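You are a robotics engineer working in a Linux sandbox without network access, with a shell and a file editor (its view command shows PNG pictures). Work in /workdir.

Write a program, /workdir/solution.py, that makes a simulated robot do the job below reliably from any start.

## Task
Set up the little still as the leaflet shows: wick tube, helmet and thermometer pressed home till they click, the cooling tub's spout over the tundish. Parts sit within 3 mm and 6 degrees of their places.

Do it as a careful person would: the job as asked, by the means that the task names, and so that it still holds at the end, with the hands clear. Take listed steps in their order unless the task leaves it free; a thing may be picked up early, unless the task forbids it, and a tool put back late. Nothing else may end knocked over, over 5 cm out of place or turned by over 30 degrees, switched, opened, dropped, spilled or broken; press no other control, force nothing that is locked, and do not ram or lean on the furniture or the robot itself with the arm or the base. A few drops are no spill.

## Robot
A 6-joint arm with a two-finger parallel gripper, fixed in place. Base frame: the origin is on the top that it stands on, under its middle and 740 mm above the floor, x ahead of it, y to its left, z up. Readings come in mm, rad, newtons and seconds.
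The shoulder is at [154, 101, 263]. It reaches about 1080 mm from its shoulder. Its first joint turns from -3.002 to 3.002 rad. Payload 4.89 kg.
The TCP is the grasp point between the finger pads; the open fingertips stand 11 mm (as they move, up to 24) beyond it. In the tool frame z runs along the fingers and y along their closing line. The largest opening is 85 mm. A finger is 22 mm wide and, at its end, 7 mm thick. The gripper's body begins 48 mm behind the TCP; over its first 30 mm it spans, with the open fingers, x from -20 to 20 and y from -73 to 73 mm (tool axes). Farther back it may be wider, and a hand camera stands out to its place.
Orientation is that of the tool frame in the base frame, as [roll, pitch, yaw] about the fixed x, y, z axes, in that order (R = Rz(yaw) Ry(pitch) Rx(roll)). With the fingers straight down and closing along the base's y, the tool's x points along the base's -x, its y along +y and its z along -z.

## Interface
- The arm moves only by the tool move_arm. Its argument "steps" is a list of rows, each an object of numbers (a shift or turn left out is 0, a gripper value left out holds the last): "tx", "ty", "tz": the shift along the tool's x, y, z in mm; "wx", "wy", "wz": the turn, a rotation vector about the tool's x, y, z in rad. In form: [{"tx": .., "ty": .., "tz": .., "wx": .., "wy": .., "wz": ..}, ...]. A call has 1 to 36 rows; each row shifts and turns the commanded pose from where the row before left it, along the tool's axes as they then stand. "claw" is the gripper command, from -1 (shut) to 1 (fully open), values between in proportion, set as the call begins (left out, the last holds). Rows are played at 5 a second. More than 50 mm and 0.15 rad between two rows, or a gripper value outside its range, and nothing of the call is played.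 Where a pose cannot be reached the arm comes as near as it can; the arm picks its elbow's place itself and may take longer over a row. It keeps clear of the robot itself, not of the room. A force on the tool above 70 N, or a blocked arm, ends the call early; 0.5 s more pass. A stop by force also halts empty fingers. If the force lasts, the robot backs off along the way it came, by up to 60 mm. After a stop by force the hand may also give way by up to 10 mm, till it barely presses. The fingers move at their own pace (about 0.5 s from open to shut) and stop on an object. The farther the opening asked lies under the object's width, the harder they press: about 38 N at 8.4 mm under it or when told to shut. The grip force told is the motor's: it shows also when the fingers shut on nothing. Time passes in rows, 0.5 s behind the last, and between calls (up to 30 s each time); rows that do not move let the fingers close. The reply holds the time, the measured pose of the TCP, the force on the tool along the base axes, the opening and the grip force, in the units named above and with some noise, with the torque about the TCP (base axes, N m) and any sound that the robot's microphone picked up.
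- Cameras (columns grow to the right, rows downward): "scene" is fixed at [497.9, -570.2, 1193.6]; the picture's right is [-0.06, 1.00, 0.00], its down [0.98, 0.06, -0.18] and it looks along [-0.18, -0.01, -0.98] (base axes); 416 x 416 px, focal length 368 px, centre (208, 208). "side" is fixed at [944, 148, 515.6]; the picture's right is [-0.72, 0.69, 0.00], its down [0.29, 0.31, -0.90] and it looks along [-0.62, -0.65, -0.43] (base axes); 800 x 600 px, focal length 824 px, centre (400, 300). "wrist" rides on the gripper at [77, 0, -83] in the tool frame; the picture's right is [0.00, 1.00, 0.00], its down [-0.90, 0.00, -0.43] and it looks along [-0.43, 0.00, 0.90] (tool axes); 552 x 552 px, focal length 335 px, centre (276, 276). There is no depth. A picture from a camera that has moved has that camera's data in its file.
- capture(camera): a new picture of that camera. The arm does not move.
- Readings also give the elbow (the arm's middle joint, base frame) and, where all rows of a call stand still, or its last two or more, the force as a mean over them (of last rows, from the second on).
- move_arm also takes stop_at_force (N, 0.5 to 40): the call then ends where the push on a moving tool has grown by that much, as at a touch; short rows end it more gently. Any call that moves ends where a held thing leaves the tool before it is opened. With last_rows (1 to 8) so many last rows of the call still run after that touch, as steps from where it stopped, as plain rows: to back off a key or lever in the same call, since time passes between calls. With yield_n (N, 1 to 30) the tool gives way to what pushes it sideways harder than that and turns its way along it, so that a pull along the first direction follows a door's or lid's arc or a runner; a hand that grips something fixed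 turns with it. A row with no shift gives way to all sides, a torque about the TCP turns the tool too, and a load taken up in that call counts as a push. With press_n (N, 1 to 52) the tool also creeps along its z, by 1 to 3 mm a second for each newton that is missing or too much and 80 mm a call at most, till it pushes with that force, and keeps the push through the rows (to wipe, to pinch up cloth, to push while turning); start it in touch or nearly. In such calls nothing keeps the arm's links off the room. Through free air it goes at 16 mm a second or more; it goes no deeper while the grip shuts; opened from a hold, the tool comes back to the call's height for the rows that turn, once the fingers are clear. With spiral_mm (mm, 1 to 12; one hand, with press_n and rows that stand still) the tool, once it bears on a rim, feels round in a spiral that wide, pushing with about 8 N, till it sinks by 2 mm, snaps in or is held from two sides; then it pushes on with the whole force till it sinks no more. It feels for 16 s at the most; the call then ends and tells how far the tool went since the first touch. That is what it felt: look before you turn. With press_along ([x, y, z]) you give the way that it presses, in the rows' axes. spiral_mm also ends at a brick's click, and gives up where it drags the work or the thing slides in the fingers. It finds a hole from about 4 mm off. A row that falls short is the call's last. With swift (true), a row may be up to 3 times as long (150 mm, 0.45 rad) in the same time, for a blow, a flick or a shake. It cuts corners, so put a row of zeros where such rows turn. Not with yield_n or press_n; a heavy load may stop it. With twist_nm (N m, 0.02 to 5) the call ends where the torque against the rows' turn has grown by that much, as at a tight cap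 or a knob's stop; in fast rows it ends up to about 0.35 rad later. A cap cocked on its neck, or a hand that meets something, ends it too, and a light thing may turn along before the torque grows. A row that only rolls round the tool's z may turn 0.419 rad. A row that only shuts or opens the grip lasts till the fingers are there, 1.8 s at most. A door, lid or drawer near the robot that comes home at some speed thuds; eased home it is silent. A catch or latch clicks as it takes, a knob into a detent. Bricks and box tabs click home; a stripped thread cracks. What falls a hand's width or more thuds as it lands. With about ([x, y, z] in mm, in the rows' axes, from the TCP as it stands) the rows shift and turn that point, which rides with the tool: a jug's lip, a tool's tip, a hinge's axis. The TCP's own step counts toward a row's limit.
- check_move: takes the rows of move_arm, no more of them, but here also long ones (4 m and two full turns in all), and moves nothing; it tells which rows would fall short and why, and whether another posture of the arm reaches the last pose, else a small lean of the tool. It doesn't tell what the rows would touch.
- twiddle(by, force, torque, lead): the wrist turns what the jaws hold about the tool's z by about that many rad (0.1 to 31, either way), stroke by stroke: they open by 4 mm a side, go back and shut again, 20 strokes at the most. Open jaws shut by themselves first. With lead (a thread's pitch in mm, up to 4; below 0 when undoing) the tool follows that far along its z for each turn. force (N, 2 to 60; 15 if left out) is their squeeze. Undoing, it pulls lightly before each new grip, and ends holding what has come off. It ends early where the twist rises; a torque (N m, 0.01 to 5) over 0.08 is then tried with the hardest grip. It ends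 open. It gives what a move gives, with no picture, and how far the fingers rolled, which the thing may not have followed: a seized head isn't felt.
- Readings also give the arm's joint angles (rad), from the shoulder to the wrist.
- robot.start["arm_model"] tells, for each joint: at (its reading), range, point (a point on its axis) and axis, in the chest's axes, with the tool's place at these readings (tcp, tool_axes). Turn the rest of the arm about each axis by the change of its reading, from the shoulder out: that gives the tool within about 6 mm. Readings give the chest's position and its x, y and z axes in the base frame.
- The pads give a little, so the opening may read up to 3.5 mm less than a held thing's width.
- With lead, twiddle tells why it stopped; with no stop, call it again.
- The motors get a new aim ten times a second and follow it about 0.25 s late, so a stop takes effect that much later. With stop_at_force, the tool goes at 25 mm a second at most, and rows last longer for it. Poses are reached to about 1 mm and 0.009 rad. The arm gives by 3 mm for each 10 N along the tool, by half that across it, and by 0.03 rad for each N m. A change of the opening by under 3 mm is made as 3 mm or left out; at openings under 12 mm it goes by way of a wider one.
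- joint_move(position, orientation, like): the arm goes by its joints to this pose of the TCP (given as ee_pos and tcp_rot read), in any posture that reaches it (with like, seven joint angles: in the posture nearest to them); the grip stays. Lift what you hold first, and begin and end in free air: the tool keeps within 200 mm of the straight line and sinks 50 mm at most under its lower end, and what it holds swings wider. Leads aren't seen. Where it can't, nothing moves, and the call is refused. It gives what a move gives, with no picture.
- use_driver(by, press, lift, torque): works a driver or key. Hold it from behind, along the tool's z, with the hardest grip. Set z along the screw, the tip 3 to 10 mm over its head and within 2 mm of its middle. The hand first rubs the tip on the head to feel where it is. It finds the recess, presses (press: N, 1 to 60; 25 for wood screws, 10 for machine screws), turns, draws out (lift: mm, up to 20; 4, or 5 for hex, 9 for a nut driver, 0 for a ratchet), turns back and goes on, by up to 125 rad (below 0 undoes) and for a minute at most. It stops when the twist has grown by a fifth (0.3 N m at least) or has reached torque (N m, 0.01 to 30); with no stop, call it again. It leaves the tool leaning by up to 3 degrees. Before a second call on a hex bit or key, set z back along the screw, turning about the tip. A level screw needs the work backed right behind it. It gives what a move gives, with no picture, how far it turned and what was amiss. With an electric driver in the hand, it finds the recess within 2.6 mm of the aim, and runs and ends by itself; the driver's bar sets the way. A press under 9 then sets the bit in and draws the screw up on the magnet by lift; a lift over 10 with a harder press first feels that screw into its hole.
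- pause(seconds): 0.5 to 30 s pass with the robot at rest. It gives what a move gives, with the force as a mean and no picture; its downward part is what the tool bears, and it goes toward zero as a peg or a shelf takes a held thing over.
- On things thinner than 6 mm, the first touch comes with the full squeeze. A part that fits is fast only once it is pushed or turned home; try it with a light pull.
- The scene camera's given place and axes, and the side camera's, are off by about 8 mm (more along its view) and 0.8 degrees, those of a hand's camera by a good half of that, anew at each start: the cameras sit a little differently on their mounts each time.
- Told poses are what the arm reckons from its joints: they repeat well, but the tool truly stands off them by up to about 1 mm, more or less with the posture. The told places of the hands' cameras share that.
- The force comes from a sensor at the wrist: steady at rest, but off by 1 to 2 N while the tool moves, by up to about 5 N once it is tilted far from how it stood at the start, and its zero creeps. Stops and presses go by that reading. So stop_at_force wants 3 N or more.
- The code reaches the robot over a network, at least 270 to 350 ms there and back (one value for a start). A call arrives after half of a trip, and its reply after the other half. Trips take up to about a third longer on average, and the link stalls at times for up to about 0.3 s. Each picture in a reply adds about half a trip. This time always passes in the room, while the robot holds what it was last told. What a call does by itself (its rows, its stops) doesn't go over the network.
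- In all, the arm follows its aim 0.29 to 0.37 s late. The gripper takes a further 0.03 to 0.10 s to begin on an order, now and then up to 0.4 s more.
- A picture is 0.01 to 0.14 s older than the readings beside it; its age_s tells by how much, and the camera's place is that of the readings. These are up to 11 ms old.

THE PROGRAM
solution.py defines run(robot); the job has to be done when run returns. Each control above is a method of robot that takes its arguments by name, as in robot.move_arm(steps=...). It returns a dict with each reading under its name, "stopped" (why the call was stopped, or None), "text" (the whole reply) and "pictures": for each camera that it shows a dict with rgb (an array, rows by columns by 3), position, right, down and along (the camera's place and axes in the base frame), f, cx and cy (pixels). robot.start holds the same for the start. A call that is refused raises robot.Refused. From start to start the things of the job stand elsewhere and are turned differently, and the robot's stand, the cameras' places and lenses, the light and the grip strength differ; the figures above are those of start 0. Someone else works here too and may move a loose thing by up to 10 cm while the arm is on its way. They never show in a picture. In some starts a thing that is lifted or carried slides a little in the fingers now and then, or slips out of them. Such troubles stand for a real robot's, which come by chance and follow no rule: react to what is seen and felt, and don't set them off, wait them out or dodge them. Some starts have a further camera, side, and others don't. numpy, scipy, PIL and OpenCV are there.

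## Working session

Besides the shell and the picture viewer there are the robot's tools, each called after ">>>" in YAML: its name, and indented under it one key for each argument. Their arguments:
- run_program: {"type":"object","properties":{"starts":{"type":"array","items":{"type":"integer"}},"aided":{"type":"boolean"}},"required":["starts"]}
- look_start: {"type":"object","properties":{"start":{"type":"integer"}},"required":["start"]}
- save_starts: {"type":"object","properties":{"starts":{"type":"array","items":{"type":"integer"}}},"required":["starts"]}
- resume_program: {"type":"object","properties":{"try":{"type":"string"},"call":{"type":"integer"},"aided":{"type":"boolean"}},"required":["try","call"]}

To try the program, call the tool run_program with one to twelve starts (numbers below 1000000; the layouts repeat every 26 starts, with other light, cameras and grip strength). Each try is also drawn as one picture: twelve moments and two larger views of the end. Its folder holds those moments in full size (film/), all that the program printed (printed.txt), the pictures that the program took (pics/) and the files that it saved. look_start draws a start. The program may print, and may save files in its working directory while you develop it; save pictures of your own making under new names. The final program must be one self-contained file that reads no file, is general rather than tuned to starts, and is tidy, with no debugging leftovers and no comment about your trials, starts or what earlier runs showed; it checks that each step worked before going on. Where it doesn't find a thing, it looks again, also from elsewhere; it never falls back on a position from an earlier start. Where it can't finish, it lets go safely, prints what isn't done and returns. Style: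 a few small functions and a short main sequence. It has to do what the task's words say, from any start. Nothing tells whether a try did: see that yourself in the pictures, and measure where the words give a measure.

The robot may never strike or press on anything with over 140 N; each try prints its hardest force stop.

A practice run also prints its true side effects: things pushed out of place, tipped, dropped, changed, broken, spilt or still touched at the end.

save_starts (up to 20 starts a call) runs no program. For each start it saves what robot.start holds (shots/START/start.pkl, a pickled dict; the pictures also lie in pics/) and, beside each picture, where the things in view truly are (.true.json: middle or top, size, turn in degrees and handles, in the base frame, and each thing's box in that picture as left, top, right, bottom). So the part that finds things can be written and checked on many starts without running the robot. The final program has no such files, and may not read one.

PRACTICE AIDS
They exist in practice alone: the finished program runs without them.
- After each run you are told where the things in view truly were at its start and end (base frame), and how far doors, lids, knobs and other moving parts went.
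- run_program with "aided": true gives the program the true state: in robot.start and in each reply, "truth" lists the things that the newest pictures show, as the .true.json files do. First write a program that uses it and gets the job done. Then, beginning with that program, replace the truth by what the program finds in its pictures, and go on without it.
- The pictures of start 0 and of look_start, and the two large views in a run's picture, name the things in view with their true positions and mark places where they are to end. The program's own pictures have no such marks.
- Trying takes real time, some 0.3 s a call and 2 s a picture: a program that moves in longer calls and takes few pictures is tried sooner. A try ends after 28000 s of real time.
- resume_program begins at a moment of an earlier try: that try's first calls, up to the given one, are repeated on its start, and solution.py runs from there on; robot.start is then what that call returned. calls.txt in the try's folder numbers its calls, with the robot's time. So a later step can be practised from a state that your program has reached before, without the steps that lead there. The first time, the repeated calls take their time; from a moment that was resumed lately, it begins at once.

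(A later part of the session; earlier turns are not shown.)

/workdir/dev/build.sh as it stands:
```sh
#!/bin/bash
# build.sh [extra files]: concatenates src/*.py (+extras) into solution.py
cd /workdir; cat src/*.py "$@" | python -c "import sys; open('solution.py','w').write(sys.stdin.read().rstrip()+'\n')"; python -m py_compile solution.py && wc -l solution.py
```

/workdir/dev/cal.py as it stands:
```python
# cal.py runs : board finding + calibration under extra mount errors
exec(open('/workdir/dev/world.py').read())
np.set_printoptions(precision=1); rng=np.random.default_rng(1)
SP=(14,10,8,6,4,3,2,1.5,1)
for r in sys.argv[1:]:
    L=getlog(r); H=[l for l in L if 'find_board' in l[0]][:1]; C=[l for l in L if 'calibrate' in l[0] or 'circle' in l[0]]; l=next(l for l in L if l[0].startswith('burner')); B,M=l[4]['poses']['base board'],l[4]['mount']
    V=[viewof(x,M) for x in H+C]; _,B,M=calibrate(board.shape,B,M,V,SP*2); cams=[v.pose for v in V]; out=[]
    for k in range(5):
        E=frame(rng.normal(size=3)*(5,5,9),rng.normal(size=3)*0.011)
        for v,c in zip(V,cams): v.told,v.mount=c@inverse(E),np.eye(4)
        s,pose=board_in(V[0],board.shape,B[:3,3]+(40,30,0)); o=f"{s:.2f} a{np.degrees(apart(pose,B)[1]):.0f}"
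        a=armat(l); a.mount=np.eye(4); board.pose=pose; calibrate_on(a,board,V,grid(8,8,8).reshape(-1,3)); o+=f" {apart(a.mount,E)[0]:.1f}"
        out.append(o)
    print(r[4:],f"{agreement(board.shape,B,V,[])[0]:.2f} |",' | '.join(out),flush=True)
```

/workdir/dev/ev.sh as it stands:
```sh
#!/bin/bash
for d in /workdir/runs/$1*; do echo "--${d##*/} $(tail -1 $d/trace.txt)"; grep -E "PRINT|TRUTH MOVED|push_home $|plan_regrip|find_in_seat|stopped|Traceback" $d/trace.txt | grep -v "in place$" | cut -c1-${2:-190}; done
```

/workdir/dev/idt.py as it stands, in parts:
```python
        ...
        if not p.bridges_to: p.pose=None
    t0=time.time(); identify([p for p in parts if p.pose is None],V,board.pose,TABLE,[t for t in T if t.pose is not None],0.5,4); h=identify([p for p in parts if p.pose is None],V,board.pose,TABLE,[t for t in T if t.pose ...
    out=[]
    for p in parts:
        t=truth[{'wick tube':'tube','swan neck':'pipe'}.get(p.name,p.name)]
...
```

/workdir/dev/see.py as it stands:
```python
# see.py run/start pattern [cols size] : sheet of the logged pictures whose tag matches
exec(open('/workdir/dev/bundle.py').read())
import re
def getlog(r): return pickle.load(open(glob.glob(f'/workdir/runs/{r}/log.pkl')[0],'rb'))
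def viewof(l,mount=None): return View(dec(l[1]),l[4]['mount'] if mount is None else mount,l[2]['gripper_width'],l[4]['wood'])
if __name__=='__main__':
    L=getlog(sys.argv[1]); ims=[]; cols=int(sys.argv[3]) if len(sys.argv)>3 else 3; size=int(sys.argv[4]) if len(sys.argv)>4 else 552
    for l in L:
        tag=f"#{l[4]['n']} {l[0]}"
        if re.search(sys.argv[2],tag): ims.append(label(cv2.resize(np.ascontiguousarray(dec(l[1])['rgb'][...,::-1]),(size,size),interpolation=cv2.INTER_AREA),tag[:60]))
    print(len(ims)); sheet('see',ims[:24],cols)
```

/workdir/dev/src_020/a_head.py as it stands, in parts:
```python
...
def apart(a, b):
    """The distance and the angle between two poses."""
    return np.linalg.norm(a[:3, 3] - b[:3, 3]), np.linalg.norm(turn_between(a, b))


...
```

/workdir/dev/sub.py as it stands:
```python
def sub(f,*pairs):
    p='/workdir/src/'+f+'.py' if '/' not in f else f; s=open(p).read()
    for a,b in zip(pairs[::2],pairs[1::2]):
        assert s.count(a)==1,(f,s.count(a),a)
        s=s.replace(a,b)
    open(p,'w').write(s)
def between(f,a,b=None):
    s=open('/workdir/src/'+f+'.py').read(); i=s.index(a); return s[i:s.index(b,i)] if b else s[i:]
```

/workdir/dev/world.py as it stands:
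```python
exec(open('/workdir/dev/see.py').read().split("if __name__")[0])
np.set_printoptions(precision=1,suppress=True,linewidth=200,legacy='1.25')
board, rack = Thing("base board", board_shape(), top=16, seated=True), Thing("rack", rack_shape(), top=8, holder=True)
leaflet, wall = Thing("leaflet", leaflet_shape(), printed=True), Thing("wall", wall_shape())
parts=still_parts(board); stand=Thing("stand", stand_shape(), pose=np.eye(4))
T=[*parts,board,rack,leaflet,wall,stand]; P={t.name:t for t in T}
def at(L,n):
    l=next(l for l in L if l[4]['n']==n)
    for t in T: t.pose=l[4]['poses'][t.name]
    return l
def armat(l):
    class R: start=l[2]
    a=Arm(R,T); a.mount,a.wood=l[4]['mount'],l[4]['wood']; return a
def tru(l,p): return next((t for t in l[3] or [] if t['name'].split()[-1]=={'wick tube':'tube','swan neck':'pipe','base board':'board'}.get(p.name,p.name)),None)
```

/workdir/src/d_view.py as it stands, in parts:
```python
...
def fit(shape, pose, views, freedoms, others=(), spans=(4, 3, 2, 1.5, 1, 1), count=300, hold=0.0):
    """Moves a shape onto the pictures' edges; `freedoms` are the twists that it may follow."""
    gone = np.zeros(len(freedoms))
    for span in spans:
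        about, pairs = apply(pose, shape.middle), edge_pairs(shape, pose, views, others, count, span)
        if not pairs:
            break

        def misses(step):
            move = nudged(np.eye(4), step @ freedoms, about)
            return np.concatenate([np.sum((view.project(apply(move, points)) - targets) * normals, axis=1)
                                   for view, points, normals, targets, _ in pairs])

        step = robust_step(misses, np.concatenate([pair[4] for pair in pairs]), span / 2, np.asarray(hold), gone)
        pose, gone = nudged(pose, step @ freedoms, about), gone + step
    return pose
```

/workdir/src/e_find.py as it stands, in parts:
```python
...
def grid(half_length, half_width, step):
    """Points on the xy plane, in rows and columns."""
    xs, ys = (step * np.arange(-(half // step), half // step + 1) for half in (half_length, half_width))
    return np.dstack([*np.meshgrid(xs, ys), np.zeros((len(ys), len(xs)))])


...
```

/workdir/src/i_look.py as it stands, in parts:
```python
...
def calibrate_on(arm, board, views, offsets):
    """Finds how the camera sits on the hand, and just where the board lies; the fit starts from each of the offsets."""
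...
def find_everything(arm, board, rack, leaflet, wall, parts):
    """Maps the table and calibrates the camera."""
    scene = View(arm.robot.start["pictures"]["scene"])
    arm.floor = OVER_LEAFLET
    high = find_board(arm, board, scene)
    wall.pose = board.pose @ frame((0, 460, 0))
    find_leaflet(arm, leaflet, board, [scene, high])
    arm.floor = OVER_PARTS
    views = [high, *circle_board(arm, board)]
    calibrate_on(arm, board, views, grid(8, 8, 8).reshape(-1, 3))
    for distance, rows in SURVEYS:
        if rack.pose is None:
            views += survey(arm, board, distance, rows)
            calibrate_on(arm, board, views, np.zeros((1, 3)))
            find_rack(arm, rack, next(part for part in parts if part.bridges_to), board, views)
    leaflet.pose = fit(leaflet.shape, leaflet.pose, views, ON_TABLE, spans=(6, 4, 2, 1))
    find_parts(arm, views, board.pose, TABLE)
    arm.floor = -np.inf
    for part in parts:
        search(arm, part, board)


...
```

```bash
cd /workdir; grep -h "calibrate_on" runs/01[789]*/trace.txt runs/020*/trace.txt | cut -c1-120 | head -50; free -m
```

```text
#14   calibrate_on 0.66
#14   calibrate_on 0.61
#15   calibrate_on 0.66
#15   calibrate_on 0.69
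#14   calibrate_on 0.63
#16   calibrate_on 0.66
#16   calibrate_on 0.68
#16   calibrate_on 0.63
#15   calibrate_on 0.66
#16   calibrate_on 0.59
#15   calibrate_on 0.66
#15   calibrate_on 0.68
#15   calibrate_on 0.66
#15   calibrate_on 0.65
#16   calibrate_on 0.68
#15   calibrate_on 0.63
#14   calibrate_on 0.67
#15   calibrate_on 0.68
#14   calibrate_on 0.65
#15   calibrate_on 0.68
#15   calibrate_on 0.69
#15   calibrate_on 0.66
#14   calibrate_on 0.66
#15   calibrate_on 0.66
#15   calibrate_on 0.68
#15   calibrate_on 0.67
#15   calibrate_on 0.65
#21   calibrate_on 0.52
#15   calibrate_on 0.67
#14   calibrate_on 0.64
#14   calibrate_on 0.64
#16   calibrate_on 0.63
#14   calibrate_on 0.67
               total        used        free      shared  buff/cache   available
Mem:            3984         305        3457          13         452        3679
Swap:              0           0           0
```

```bash
cd /workdir && grep -h "find_everything" runs/01[3-9]*/trace.txt runs/020*/trace.txt | sed 's/.*mount//' | cut -c1-30 | tr '\n' ' '; grep -l "calibrate_on 0.52" runs/*/trace.txt
```

```text
 [-3.7 -1.7  6.6] board [ 301.  [ 1.  -0.6  1.3] board [ 301. #0   find_everything TROUBLE t  [ 1.8  0.1 -3. ] board [ 302.  [ 3.6  2.4 -0.4] board [ 253.  [-4.9 -2.6 -1.8] board [ 252.  [-0.6 -3.3  8.5] board [ 302.  [ 1.6 -2.9  1.2] board [ 303.  [ 2.   0.2 -2.9] board [ 301.  [-1.2 -3.3  8.5] board [ 302.  [ 0.2 -3.  -7.6] board [ 303.  [-1.4 -0.8  0.2] board [ 302.  [1.6 0.8 0.2] board [ 302.2 -  [-1.  -2.6 -0.7] board [146.3  [-1.6  2.   0.1] board [ 302.  [ 2.   0.1 -2.9] board [ 302.  [-0.9 -1.   2.6] board [ 302.  [1.9 1.5 3.8] board [ 252.  -  [ 6.  -0.6 -4.7] board [ 254.  [ 0.3 -0.7  1.6] board [ 301.  [ 0.3  0.7 -0.6] board [ 302.  [-1.8 -2.2  6.4] board [ 302.  [-5.4 -0.9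 -3.9] board [ 303.  [ 1.9  0.2 -2.9] board [ 301.  [-4.1  8.6 11.3] board [ 303.  [ 1.9  1.8 10.7] board [ 300.  [-2.3  1.   2.7] board [ 302.  [-3.7 -1.5  6.7] board [ 301.  [ 1.3 -0.2  5.7] board [ 303.  [1.  2.8 4. ] board [ 302.6 -  [-3.5 -1.9  0.1] board [ 301.  [ 0.1 -1.8  4.1] board [ 303.  [-1.   3.4 -5.9] board [ 302.  [ 0.7  0.7 -0.6] board [ 302.  [-3.4 -1.6  3.8] board [ 302.  [-3.1  0.5  2.4] board [ 302.  [  0.2  -3.3 -10.2] board [ 3  [-0.8  2.8  8.1] board [ 302.  [ 2.5  0.9 -2.5] board [ 252.  [2.5 2.1 0.9] board [ 302.5 -  [0.6 6.1 3.6] board [ 253.3 -  [ 0.5  2.8 -0.9] board [146.4 runs/020_start84/trace.txt
```

```bash
cd /workdir && export OMP_NUM_THREADS=1 OPENBLAS_NUM_THREADS=1 && python - <<'E'
exec(open('dev/sub.py').read())
sub('i_look','calibrate_on(arm, board, views, grid(8, 8, 8).reshape(-1, 3))','calibrate_on(arm, board, views, itertools.product((-9, 0, 9), repeat=3))',
 'calibrate_on(arm, board, views, np.zeros((1, 3)))','calibrate_on(arm, board, views, [(0, 0, 0)])')
sub('e_find','''    for span in spans:
        for view in views:
            view.mount = mount
        about''','''    for span in spans:
        for view in views:
            view.mount = mount
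        about''')
sub('/workdir/dev/cal.py','''calibrate_on(a,board,V,grid(8,8,8).reshape(-1,3)); o+=f" {apart(a.mount,E)[0]:.1f}"''','''t0=time.time()
        with suppress(Trouble): calibrate_on(a,board,V,itertools.product((-9,0,9),repeat=3))
        o+=f" {apart(a.mount,E)[0]:.1f}/{np.linalg.norm(E[:3,3]):.0f} {time.time()-t0:.0f}s"''','np.set_printoptions(precision=1);','import time; np.set_printoptions(precision=1);')
E
(timeout 560 python dev/cal.py 019_start17 020_start84 > /tmp/c1.txt 2>&1 &  timeout 560 python dev/cal.py 019_start1 019_start2 > /tmp/c2.txt 2>&1; wait); cat /tmp/c1.txt /tmp/c2.txt
```

```text
start17 0.67 | 0.56 a0 0.1/5 8s | 0.56 a0 0.1/5 7s | 0.57 a0 0.1/6 7s | 0.56 a0 0.1/4 7s | 0.56 a0 0.1/17 8s
start84 0.59 | 0.50 a1 3.4/12 8s | 0.52 a0 0.0/9 8s | 0.51 a0 0.0/5 8s | 0.51 a0 0.2/6 8s | 0.51 a0 0.0/11 8s
start1 0.65 | 0.54 a0 0.3/5 8s | 0.55 a1 0.2/5 7s | 0.55 a0 0.2/6 7s | 0.55 a1 0.2/4 7s | 0.54 a0 0.2/17 7s
start2 0.64 | 0.56 a0 2.9/12 8s | 0.55 a0 0.4/9 7s | 0.55 a0 0.2/5 8s | 0.55 a1 0.7/6 8s | 0.55 a0 0.3/11 9s
```

```bash
cd /workdir && rm -rf dev/src_021 && cp -r src dev/src_021 && dev/build.sh dev/spy.py && df -h /workdir | tail -1 && du -sh runs
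```

```text
1970 solution.py
/dev/vda        252G  3.2G   78G   4% /
1.4G	runs
```

>>> run_program:
  starts: [84,88]
  aided: true

```text
start 84: the program ran to its end; ended at 1021 s after 499 calls; force stops 0; side effects: none; picture: runs/021_start84/film.png
truly, at the start (base frame, mm): spirit burner middle [294.0, -829.0, 16.0], turned -149.0 degrees; iron trivet middle [431.0, -629.0, 35.0], turned -39.0 degrees; copper boiler middle [254.0, -728.0, 36.0], turned -82.0 degrees; mash sieve middle [425.0, -894.0, 16.0], turned -15.0 degrees; sample flask middle [407.0, -320.0, 22.0], turned -123.0 degrees; enamel tundish middle [465.0, -211.0, 16.0], turned -88.0 degrees; cooling tub middle [420.0, -111.0, 34.0], turned -125.0 degrees; copper worm middle [375.0, -251.0, 42.0], turned -68.0 degrees; swan neck pipe middle [230.0, -201.0, 53.0], turned 90.0 degrees; brass wick tube middle [123.0, -293.0, 10.0], turned 33.0 degrees; copper helmet middle [409.0, -780.0, 35.0], turned 137.0 degrees; still thermometer middle [484.0, -382.0, 12.0], turned 131.0 degrees
truly, at the end (base frame, mm): spirit burner middle [291.0, -580.0, 32.0], turned -150.0 degrees; iron trivet middle [290.0, -580.0, 51.0], turned -31.0 degrees; copper boiler middle [291.0, -579.0, 116.0], turned -83.0 degrees; mash sieve middle [291.0, -579.0, 149.0], turned 15.0 degrees; sample flask middle [350.0, -421.0, 38.0], turned -108.0 degrees; enamel tundish middle [350.0, -421.0, 62.0], turned -58.0 degrees; cooling tub middle [307.0, -420.0, 126.0], turned 89.0 degrees; copper worm middle [291.0, -419.0, 138.0], turned -85.0 degrees; swan neck pipe middle [291.0, -499.0, 206.0], turned 90.0 degrees; brass wick tube middle [291.0, -580.0, 52.0], turned 48.0 degrees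; copper helmet middle [291.0, -579.0, 177.0], turned 125.0 degrees; still thermometer middle [291.0, -578.0, 252.0], turned 101.0 degrees

start 88: the program ran to its end; ended at 1288 s after 574 calls; force stops 0; side effects: none; picture: runs/021_start88/film.png
truly, at the start (base frame, mm): spirit burner middle [425.0, -457.0, 16.0], turned 50.0 degrees; iron trivet middle [390.0, -630.0, 35.0], turned -102.0 degrees; copper boiler middle [263.0, -935.0, 36.0], turned 15.0 degrees; mash sieve middle [420.0, -343.0, 16.0], turned 139.0 degrees; sample flask middle [403.0, -530.0, 22.0], turned -106.0 degrees; enamel tundish middle [400.0, -129.0, 16.0], turned 58.0 degrees; cooling tub middle [384.0, -261.0, 34.0], turned -84.0 degrees; copper worm middle [-1.0, -382.0, 42.0], turned 22.0 degrees; swan neck pipe middle [179.0, -201.0, 53.0], turned 90.0 degrees; brass wick tube middle [283.0, -186.0, 8.0], turned -88.0 degrees; copper helmet middle [451.0, -837.0, 35.0], turned -54.0 degrees; still thermometer middle [375.0, -45.0, 12.0], turned -67.0 degrees
truly, at the end (base frame, mm): spirit burner middle [240.0, -580.0, 32.0], turned 35.0 degrees; iron trivet middle [240.0, -579.0, 51.0], turned -150.0 degrees; copper boiler middle [240.0, -578.0, 116.0], turned -74.0 degrees; mash sieve middle [240.0, -577.0, 149.0], turned 65.0 degrees; sample flask middle [299.0, -419.0, 38.0], turned -105.0 degrees; enamel tundish middle [299.0, -419.0, 62.0], turned 12.0 degrees; cooling tub middle [258.0, -420.0, 126.0], turned 90.0 degrees; copper worm middle [240.0, -419.0, 138.0], turned 46.0 degrees; swan neck pipe middle [240.0, -499.0, 206.0], turned 90.0 degrees; brass wick tube middle [240.0, -580.0, 52.0], turned 30.0 degrees; copper helmet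 middle [240.0, -578.0, 177.0], turned -140.0 degrees; still thermometer middle [240.0, -578.0, 252.0], turned -112.0 degrees
wick tube: it is not where it was
```

```bash
cd /workdir; dev/ev.sh 021; python dev/table.py '021*'; cat dev/table.py; grep -E "seat |HOOK|calibrate_on" runs/021_start88/trace.txt
```

```text
--021_start84 #499 END 1020.9 150.655017162
--021_start88 #574 END 1287.7 272.734567695
#91   plan_regrip cost 10.8 lean 29/11 to [ 408.1 -435.5   29.6] tilt 49 38s
#97 PRINT wick tube: it is not where it was
#118   plan_regrip cost 12.2 lean 14/26 to [ 402.8 -435.5   27.9] tilt 49 39s
              burner        tube      trivet      boiler       sieve      helmet     thermom        pipe        worm         tub       flask     tundish
021_84    0.4 -1.0    0.4 -1.0    0.4 -0.0    1.4 -1.0    1.4 -1.0    1.4 -1.0    2.4 -1.0t1  2.1 -1.0    1.4 -1.0    0.4 -0.2   -0.6  0.0   -0.6  0.0  
021_88    0.4 -1.0    0.4 -1.0    1.4 -1.0    2.4 -1.0    3.4 -1.0    2.4 -1.0    2.4 -1.0    2.1 -1.0    1.4 -1.0t1  0.4 -2.2    1.4  0.0    1.4  0.0  
median    0.4 -1.0    0.4 -1.0    0.9 -0.5    1.9 -1.0    2.4 -1.0    1.9 -1.0    2.4 -1.0    2.1 -1.0    1.4 -1.0    0.4 -1.2    0.4  0.0    0.4  0.0  
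# table.py globs : final true offsets (board frame), each part; reference = mean of burner & flask? no: racked pipe
exec(open('/workdir/dev/see.py').read().split("if __name__")[0])
A=(-72.5,12.8); Q=(87.5,12.8); F=(87.5,-47.2)
REF=dict(burner=(*A,32),tube=(*A,52),trivet=(*A,51),boiler=(*A,116),sieve=(*A,149),helmet=(*A,177),thermometer=(*A,252),pipe=(6.8,12.8,206.4),worm=(*Q,138),tub=(87.5,-4,126),flask=(*F,38),tundish=(*F,62))
print(' '*8+''.join(f'{k[:7]:>12}' for k in REF)); E=[]
for d in sorted(sum((glob.glob(f'/workdir/runs/{g}') for g in sys.argv[1:]),[])):
    try: L=getlog(d.split('/')[-1])
    except Exception: continue
    p=next(x for l in L for x in l[3] or [] if 'pipe' in x['name']); ch=np.array(L[0][2]['chest axes']); yaw=np.round(np.radians(p['yaw'])/(np.pi/2))*np.pi/2+heading(ch[0])
    B=frame([*p['centre'][:2],0])@spin(yaw)@frame((-306.9,-72.8,0))
    t={x['name'].split()[-1]:x for l in L for x in l[3] or []}
    e=np.array([[*(apply(inverse(B),t[k]['centre'])-ref),t[k]['tilt']] for k,ref in REF.items()]); E.append(e)
    print(f"{d.split('/')[-1].replace('start',''):8}"+''.join(f"{a:5.1f}{b:5.1f}{'t%d'%c if 0<c<10 else '  ' if c==0 else '!!'}" for a,b,z,c in e))
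E=np.array(E); print('median  '+''.join(f"{a:5.1f}{b:5.1f}  " for a,b,z,c in np.median(E,0)))
#14   calibrate_on 0.65 [ 2.3  0.5 -2.7] [0.  0.2 0.1]
#36   calibrate_on 0.70 [ 2.1  0.8 -2.6] [0.1 0.2 0.2]
#78   seat True [ 0.  -0.1  0.1] F [-0.8 -2.1  4.9]
#183   seat True [-0.2 -0.5  1.4] F [-0.1 -1.8  4.3]
#220   seat True [-0.2  0.2 -0.8] F [-1.7 -1.   4.8]
#255   seat True [-0.2 -0.1  0. ] F [ 0.8 -0.5  5.8]
#293   seat True [-0.3  0.5 -0. ] F [0.2 0.3 4.1]
#336   seat True [-0.  -0.3 -1.2] F [-0.6 -2.4  5.2]
#371   seat True [ 0.  -0.5  0.1] F [-1.3 -1.4  5.4]
#408   seat True [ 0.1  0.1 -0.1] F [ 2.3 -0.3  5.6]
#446   seat True [-0.3  0.1 -0.4] F [ 0.7 -1.5  3.9]
#484   seat True [-0.1 -0.7 -0.1] F [ 1.4 -0.5  4.2]
#518   seat True [-0.2  0.  -0.8] F [ 1.4 -0.1  5.9]
#562   seat True [-0.1  0.4 -1.4] F [-0.6 -1.9  5.3]
```

View /workdir/runs/021_start88/film.png

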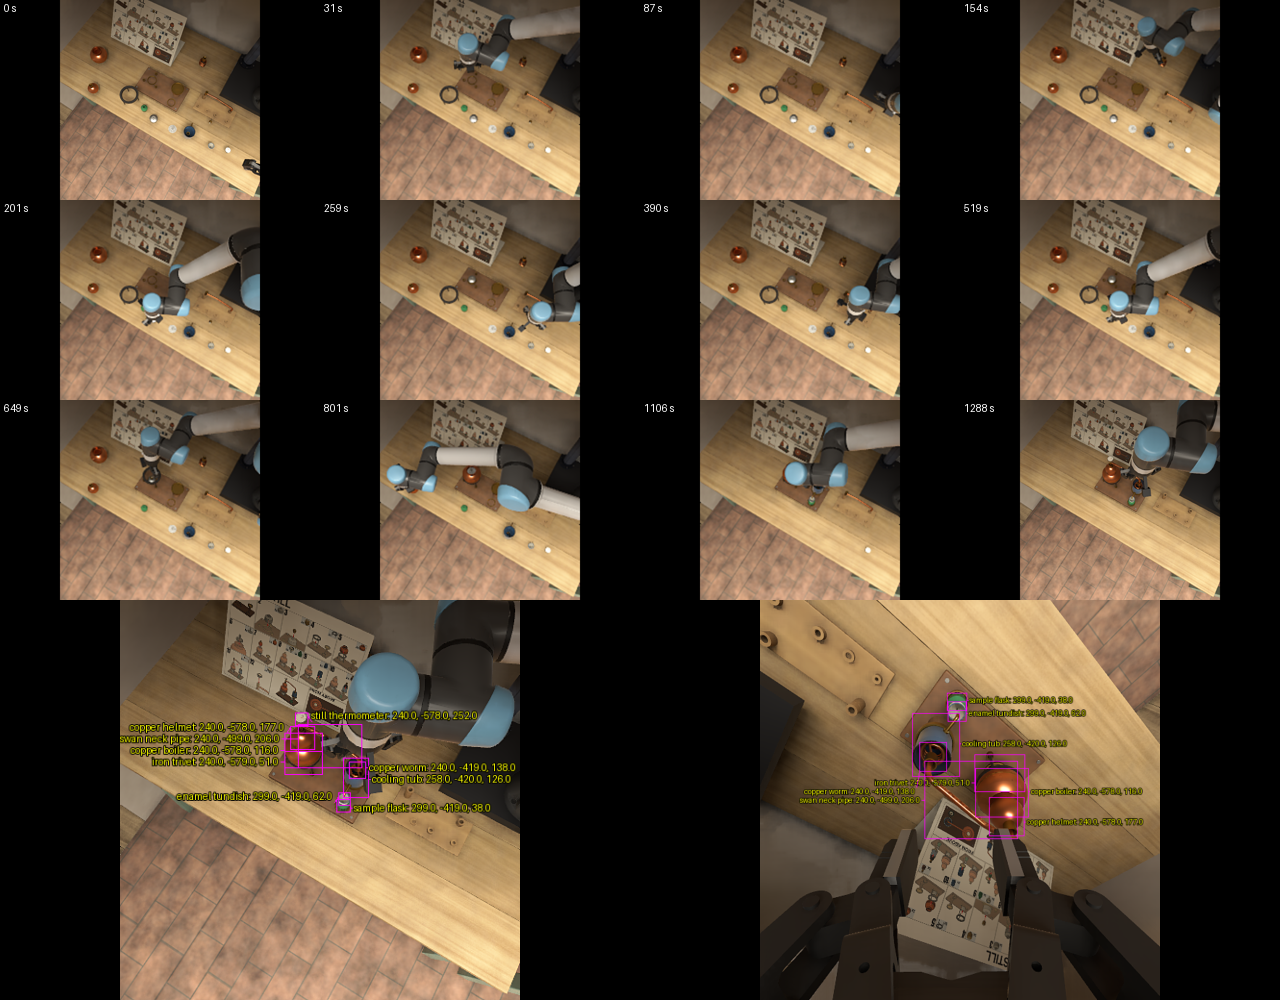

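```bash
cd /workdir && python dev/table.py '017*' '018*' '019*' '021*'; sed -n '/== trivet/,/== flask/p' runs/021_start88/trace.txt | cut -c1-170
```

```text
              burner        tube      trivet      boiler       sieve      helmet     thermom        pipe        worm         tub       flask     tundish
017_23    1.4 -0.0    1.4 -0.0    0.4 -1.0    0.4 -0.0    0.4 -0.0    0.4 -0.0    0.4  1.0t2  0.1 -0.0   -0.6 -1.0   -0.6 -1.2    0.4 -0.0    0.4 -0.0t1
017_29    0.4 -1.0    0.4 -1.0    0.4 -1.0    0.4 -1.0    0.4 -2.0    0.4 -1.0    0.4 -1.0    0.1 -1.0    0.4 -3.0    0.4 -2.2    0.4 -0.0    0.4 -0.0  
017_4     0.4  0.0    0.4  0.0    0.4  0.0    1.4  0.0    1.4 -1.0    1.4  0.0    2.4  0.0t1  2.1  0.0    1.4  0.0t1  0.4 -0.2    0.4 -1.0    0.4 -1.0  
017_40    0.4 -0.0    0.4 -0.0    0.4 -1.0   -0.6 -2.0   -0.6 -2.0   -0.6 -2.0   -0.6 -2.0t1 -0.9 -2.0    0.4 -1.0t1  0.4 -1.2    0.4 -1.0   -0.6 -1.0  
017_45    0.4  0.0    0.4  0.0   -0.6  0.0   -0.6  0.0   -0.6  0.0   -0.6  0.0   -0.6  0.0t4 -0.9  0.0   -0.6  0.0    0.4  0.8   -0.6 -1.0   -0.6 -1.0  
017_48   -0.6 -1.0   -0.6 -1.0    0.4 -0.0    2.4 -1.0    1.4 -0.0    2.4 -1.0    1.4 -1.0t1  2.1 -1.0    1.4  0.0    0.4 -0.2    0.4 -1.0    0.4 -1.0t1
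017_8     1.4 -0.0    1.4 -0.0    0.4 -1.0    1.4 -1.0    1.4 -1.0    1.4 -1.0   93.4 74.0!!228.1144.0!! -0.6 -1.0   -0.6 -1.2    0.4 -0.0    0.4 -0.0t1
018_11    0.4 -0.0    0.4 -0.0    0.4 -0.0    0.4 -0.0    1.4 -0.0    0.4 -0.0    0.4 -0.0    0.1 -1.0   -0.6 -1.0t1 -0.6 -0.2    0.4 -0.0    0.4 -0.0t1
018_13   -0.6 -0.0   -0.6 -0.0    0.4 -0.0    1.4 -1.0    1.4 -1.0    1.4 -1.0    1.4 -1.0    1.1 -1.0    0.4 -0.0t2 -0.6 -0.2    0.4 -1.0    0.4 -1.0  
018_16    1.4  0.0    1.4  0.0   -0.6  0.0    0.4 -1.0   -0.6 -1.0    0.4 -1.0   -0.6 -1.0t1 -0.9 -1.0    0.4  0.0    0.4 -0.2   -0.6  0.0   -0.6  0.0t1
018_21    1.4 -0.0    1.4 -0.0    0.4 -1.0    1.4 -2.0    0.4 -2.0    1.4 -2.0    1.4 -2.0    1.1 -1.0    2.4 -0.0    1.4 -0.2    0.4 -1.0    0.4 -1.0t2
018_24    0.4 -1.0    0.4 -1.0    0.4 -1.0    1.4 -2.0    1.4 -2.0    1.4 -2.0    1.4 -1.0t2  1.1 -3.0    0.4 -3.0t3 -0.6 -1.2   -0.6  0.0   -0.6  0.0  
018_5     0.4  0.0    0.4  0.0    0.4  0.0    0.4 -1.0    0.4 -1.0    0.4 -1.0    0.4 -1.0t1  1.1  0.0    0.4  2.0    0.4  0.8    0.4  0.0    0.4  0.0  
018_7     1.4  0.0    1.4  0.0    0.4  0.0    1.4  0.0    2.4  1.0    1.4  0.0    1.4  0.0t1  1.1  0.0    0.4 -1.0    0.4 -1.2    0.4  0.0    0.4  0.0  
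018_8     0.4 -1.0    0.4 -1.0    0.4 -1.0    1.4 -2.0    1.4 -1.0    1.4 -2.0    0.4 -2.0t1  0.1 -1.0    0.4 -1.0    0.4 -1.2    0.4 -1.0    0.4 -1.0t2
019_1     1.4 -0.0    1.4 -0.0    0.4 -0.0    0.4 -1.0    1.4 -1.0    0.4 -1.0    1.4 -1.0    1.1 -1.0   -0.6 -1.0t1  0.4 -1.2    0.4 -1.0    0.4 -1.0  
019_17    0.4 -0.0    0.4 -0.0    0.4 -1.0    0.4 -0.0    0.4 -0.0    0.4 -0.0    0.4 -0.0    0.1  1.0    0.4  1.0    0.4  0.8    1.4 -1.0    0.4 -1.0  
019_18   -0.6 -1.0   -0.6 -1.0    0.4  0.0    0.4 -1.0    0.4  0.0    0.4 -1.0    0.4 -1.0    0.1  0.0   -0.6  1.0t1 -0.6 -0.2    0.4 -1.0    0.4 -1.0  
019_2     1.4 -0.0    1.4 -0.0    0.4 -1.0    2.4 -1.0    1.4 -1.0    2.4 -1.0    2.4 -1.0    2.1 -1.0    1.4 -1.0t1  0.4 -0.2    0.4  0.0    0.4  0.0  
019_20    0.4  0.0    0.4  0.0   -0.6  0.0   -1.6  1.0   -1.6  1.0   -1.6  1.0   -1.6  3.0t3 -0.9  2.0t3 -0.6  1.0   -0.6 -0.2   -0.6  0.0   -0.6  0.0  
019_25    0.4 -0.0    0.4 -0.0   -0.6 -0.0    0.4 -0.0    0.4 -0.0    0.4 -0.0    1.4 -0.0    1.1 -0.0    0.4  1.0    0.4  0.8    0.4  0.0    0.4  0.0  
019_38    0.4 -0.0    0.4 -0.0   -0.6 -0.0   -1.6 -0.0   -1.6 -0.0   -1.6 -0.0   -1.6 -0.0t1 -1.9 -0.0   -0.6  0.0t1  0.4  0.8    0.4 -1.0    0.4 -1.0t1
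019_52    0.4 -1.0    0.4 -1.0    0.4 -1.0    0.4 -2.0    0.4 -2.0    0.4 -2.0    0.4 -1.0t1  0.1 -1.0   -0.6 -1.0t1 -0.6 -1.2   -0.6 -1.0   -0.6 -1.0  
019_9     1.4 -1.0    1.4 -1.0    1.4 -1.0    1.4 -1.0    1.4 -1.0    1.4 -1.0    1.4 -1.0t1  1.1 -0.0    1.4  0.0    1.4 -0.2    0.4 -1.0    0.4 -1.0t1
021_84    0.4 -1.0    0.4 -1.0    0.4 -0.0    1.4 -1.0    1.4 -1.0    1.4 -1.0    2.4 -1.0t1  2.1 -1.0    1.4 -1.0    0.4 -0.2   -0.6  0.0   -0.6  0.0  
021_88    0.4 -1.0    0.4 -1.0    1.4 -1.0    2.4 -1.0    3.4 -1.0    2.4 -1.0    2.4 -1.0    2.1 -1.0    1.4 -1.0t1  0.4 -2.2    1.4  0.0    1.4  0.0  
median    0.4 -0.0    0.4 -0.0    0.4 -0.0    0.4 -1.0    0.9 -1.0    0.4 -1.0    0.9 -1.0    1.1 -1.0    0.4 -0.5    0.4 -0.2    0.4 -0.5    0.4 -0.5  
#188 == trivet 583.9 try 0 err [-0.2  1.1  0. ] tilt 0.0/0 yaw 0.2
#188   plan_move cost 0.4 w 14.5 lift 14 lean 0/0 at [ 431.7 -637.6   80.3]
#192   locate 0.52 moved [-0.3 -0.3  0. ] err [-0.5  0.9  0. ] tilt 0.0/0 yaw -0.0
#198   locate 0.48 moved [0.  0.1 0. ] err [-0.5  0.9  0. ] tilt 0.0/0 yaw 0.1
#204   locate 0.49 moved [ 0.6 -0.   0. ] err [0.  0.9 0. ] tilt 0.0/0 yaw -0.1
#205   take width 12.8 F [-0.1  0.1 -3.1]
#209   check_hold 0.43 d [ 0.  -0.7  0.5] [ 0.5  0.  -0. ] err [-0.3  0.3 -0.3] tilt 0.6/1 yaw -0.4
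#209   sighted base board [ 0.2 -0.1] + [-0.2 -0. ]
#214   lower True [-0.3 -0.1 -0.8] F [-0.7 -0.2  0. ]
#216   press clicked False sank [-0.3  0.1  0. ] calls 2 F [-0.8  2.3 11.8]
#220   seat True [-0.2  0.2 -0.8] F [-1.7 -1.   4.8]
#225   misfit trivet 0.19 score 0.55 d [ 0.   0.5 -0. ] err [-0.   0.4 -0. ] tilt 0.7/0 yaw 0.2
#225   sighted trivet [0. 0.] + [0.1 0.1]
#225 PRINT trivet: in place
#225 == boiler 645.6 try 0 err [-0.4  0.7  0. ] tilt 0.0/0
#225   plan_move cost 2.2 w 56 lift 14 lean 15/15 at [ 264.3 -931.5   78.2]
#230   locate 0.60 moved [-0.4 -0.3  0. ] err [-0.8  0.5  0. ] tilt 0.0/0
#236   locate 0.54 moved [0.2 0.1 0. ] err [-0.6  0.5  0. ] tilt 0.0/0
#242   locate 0.51 moved [ 0.4 -0.2  0. ] err [-0.2  0.3  0. ] tilt 0.0/0
#243   take width 54.0 F [ 0.7 -0.3 -2. ]
#247   check_hold 0.40 d [-0.1  0.1 -0. ] [-0.1 -0.1 -0. ] err [-0.1 -0.2  0.2] tilt 0.5/1
#247   sighted trivet [0.  0.1] + [ 0. -0.]
#252   lower True [-0.5  0.6 -0.1] F [ 0.4 -0.2  0.1]
#254   press clicked False sank [ 0.4 -0.9  0.1] calls 2 F [ 0.1  2.6 13.2]
#255   seat True [-0.2 -0.1  0. ] F [ 0.8 -0.5  5.8]
#260   misfit boiler 0.45 score 0.68 d [-0.3  1.3  0.1] err [-0.5  0.5  0.1] tilt 0.6/0
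#260   sighted boiler [0. 0.] + [-0.2  0.1]
#260 PRINT boiler: in place
#260 == sieve 710.7 try 0 err [ 0.7  1.5 -0.5] tilt 0.0/0
#260   plan_move cost 3.8 w 12 lift 14 lean 0/0 at [ 420.7 -341.5   45.2]
#264   locate 0.69 moved [-0.4 -0.7  0. ] err [ 0.4  0.8 -0.5] tilt 0.0/0
#270   locate 0.66 moved [-0.1 -0.1  0. ] err [ 0.2  0.7 -0.5] tilt 0.0/0
#276   locate 0.63 moved [ 0.1 -0.3  0. ] err [-0.6  0.5 -0.5] tilt 0.0/0
#277   take width 12.0 F [ 0.   0.2 -0.7]
#281   check_hold 0.51 d [-0.  -0.3  0. ] [ 0.3 -0.  -0. ] err [-0.5  0.5 -0.8] tilt 0.2/0
#281   sighted boiler [ 0.2 -0. ] + [-0.2  0. ]
#286   lower True [ 0.   0.4 -0. ] F [-0.3 -0.1  1.4]
#288   press clicked False sank [ 0.1 -0.2  0. ] calls 2 F [-0.4  2.8 10. ]
#293   seat True [-0.3  0.5 -0. ] F [0.2 0.3 4.1]
#298   misfit sieve 0.33 score 0.52 d [0.5 0.9 0.2] err [0.2 0.4 0.7] tilt 0.2/0
#298   sighted sieve [0. 0.] + [ 0. -0.]
#298 PRINT sieve: in place
#298 == helmet 779.1 try 0 err [-0.   0.5  0. ] tilt 0.0/0
#298   plan_move cost 1.7 w 20 lift 14 lean 15/15 at [ 453.2 -832.7   78.5]
#302   locate 0.76 moved [-0.3  0.1  0. ] err [-0.3  0.5  0. ] tilt 0.0/0
#308   locate 0.58 moved [-0.  -0.2  0. ] err [-0.4  0.3  0. ] tilt 0.0/0
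#314   locate 0.54 moved [-0.2 -0.2  0. ] err [-0.6  0.1  0. ] tilt 0.0/0
#315   take width 20.0 F [ 0.5  0.4 -0.2]
#320   check_hold 0.40 d [ 0.1 -0.   0.3] [0.1 0.1 0. ] err [0.4 0.8 0.2] tilt 0.6/0
#320   sighted boiler [0.2 0.1] + [ 0.1 -0. ]
#325   lower True [ 0.2 -0.3  0.5] F [ 0.3 -1.4  1. ]
#330    MOVE helmet:follow<shift<press<seat<put [] wrist_force: [-0.4, 1.6, 21.9] | gripper_width: 19.6 | heard: snap
#330   press clicked True sank [ 0.  -0.6 -1.5] calls 5 F [ 0.5  1.9 22.1]
#336   seat True [-0.  -0.3 -1.2] F [-0.6 -2.4  5.2]
#341   misfit helmet 0.23 score 0.64 d [ 0.3 -0.6  0.2] err [-0.1 -0.1  0.2] tilt 0.9/0
#341   sighted helmet [0. 0.] + [-0. -0.]
#341 PRINT helmet: in place
#341 == flask 856.5 try 0 err [-0.1  0.6  0. ] tilt 0.0/0
```

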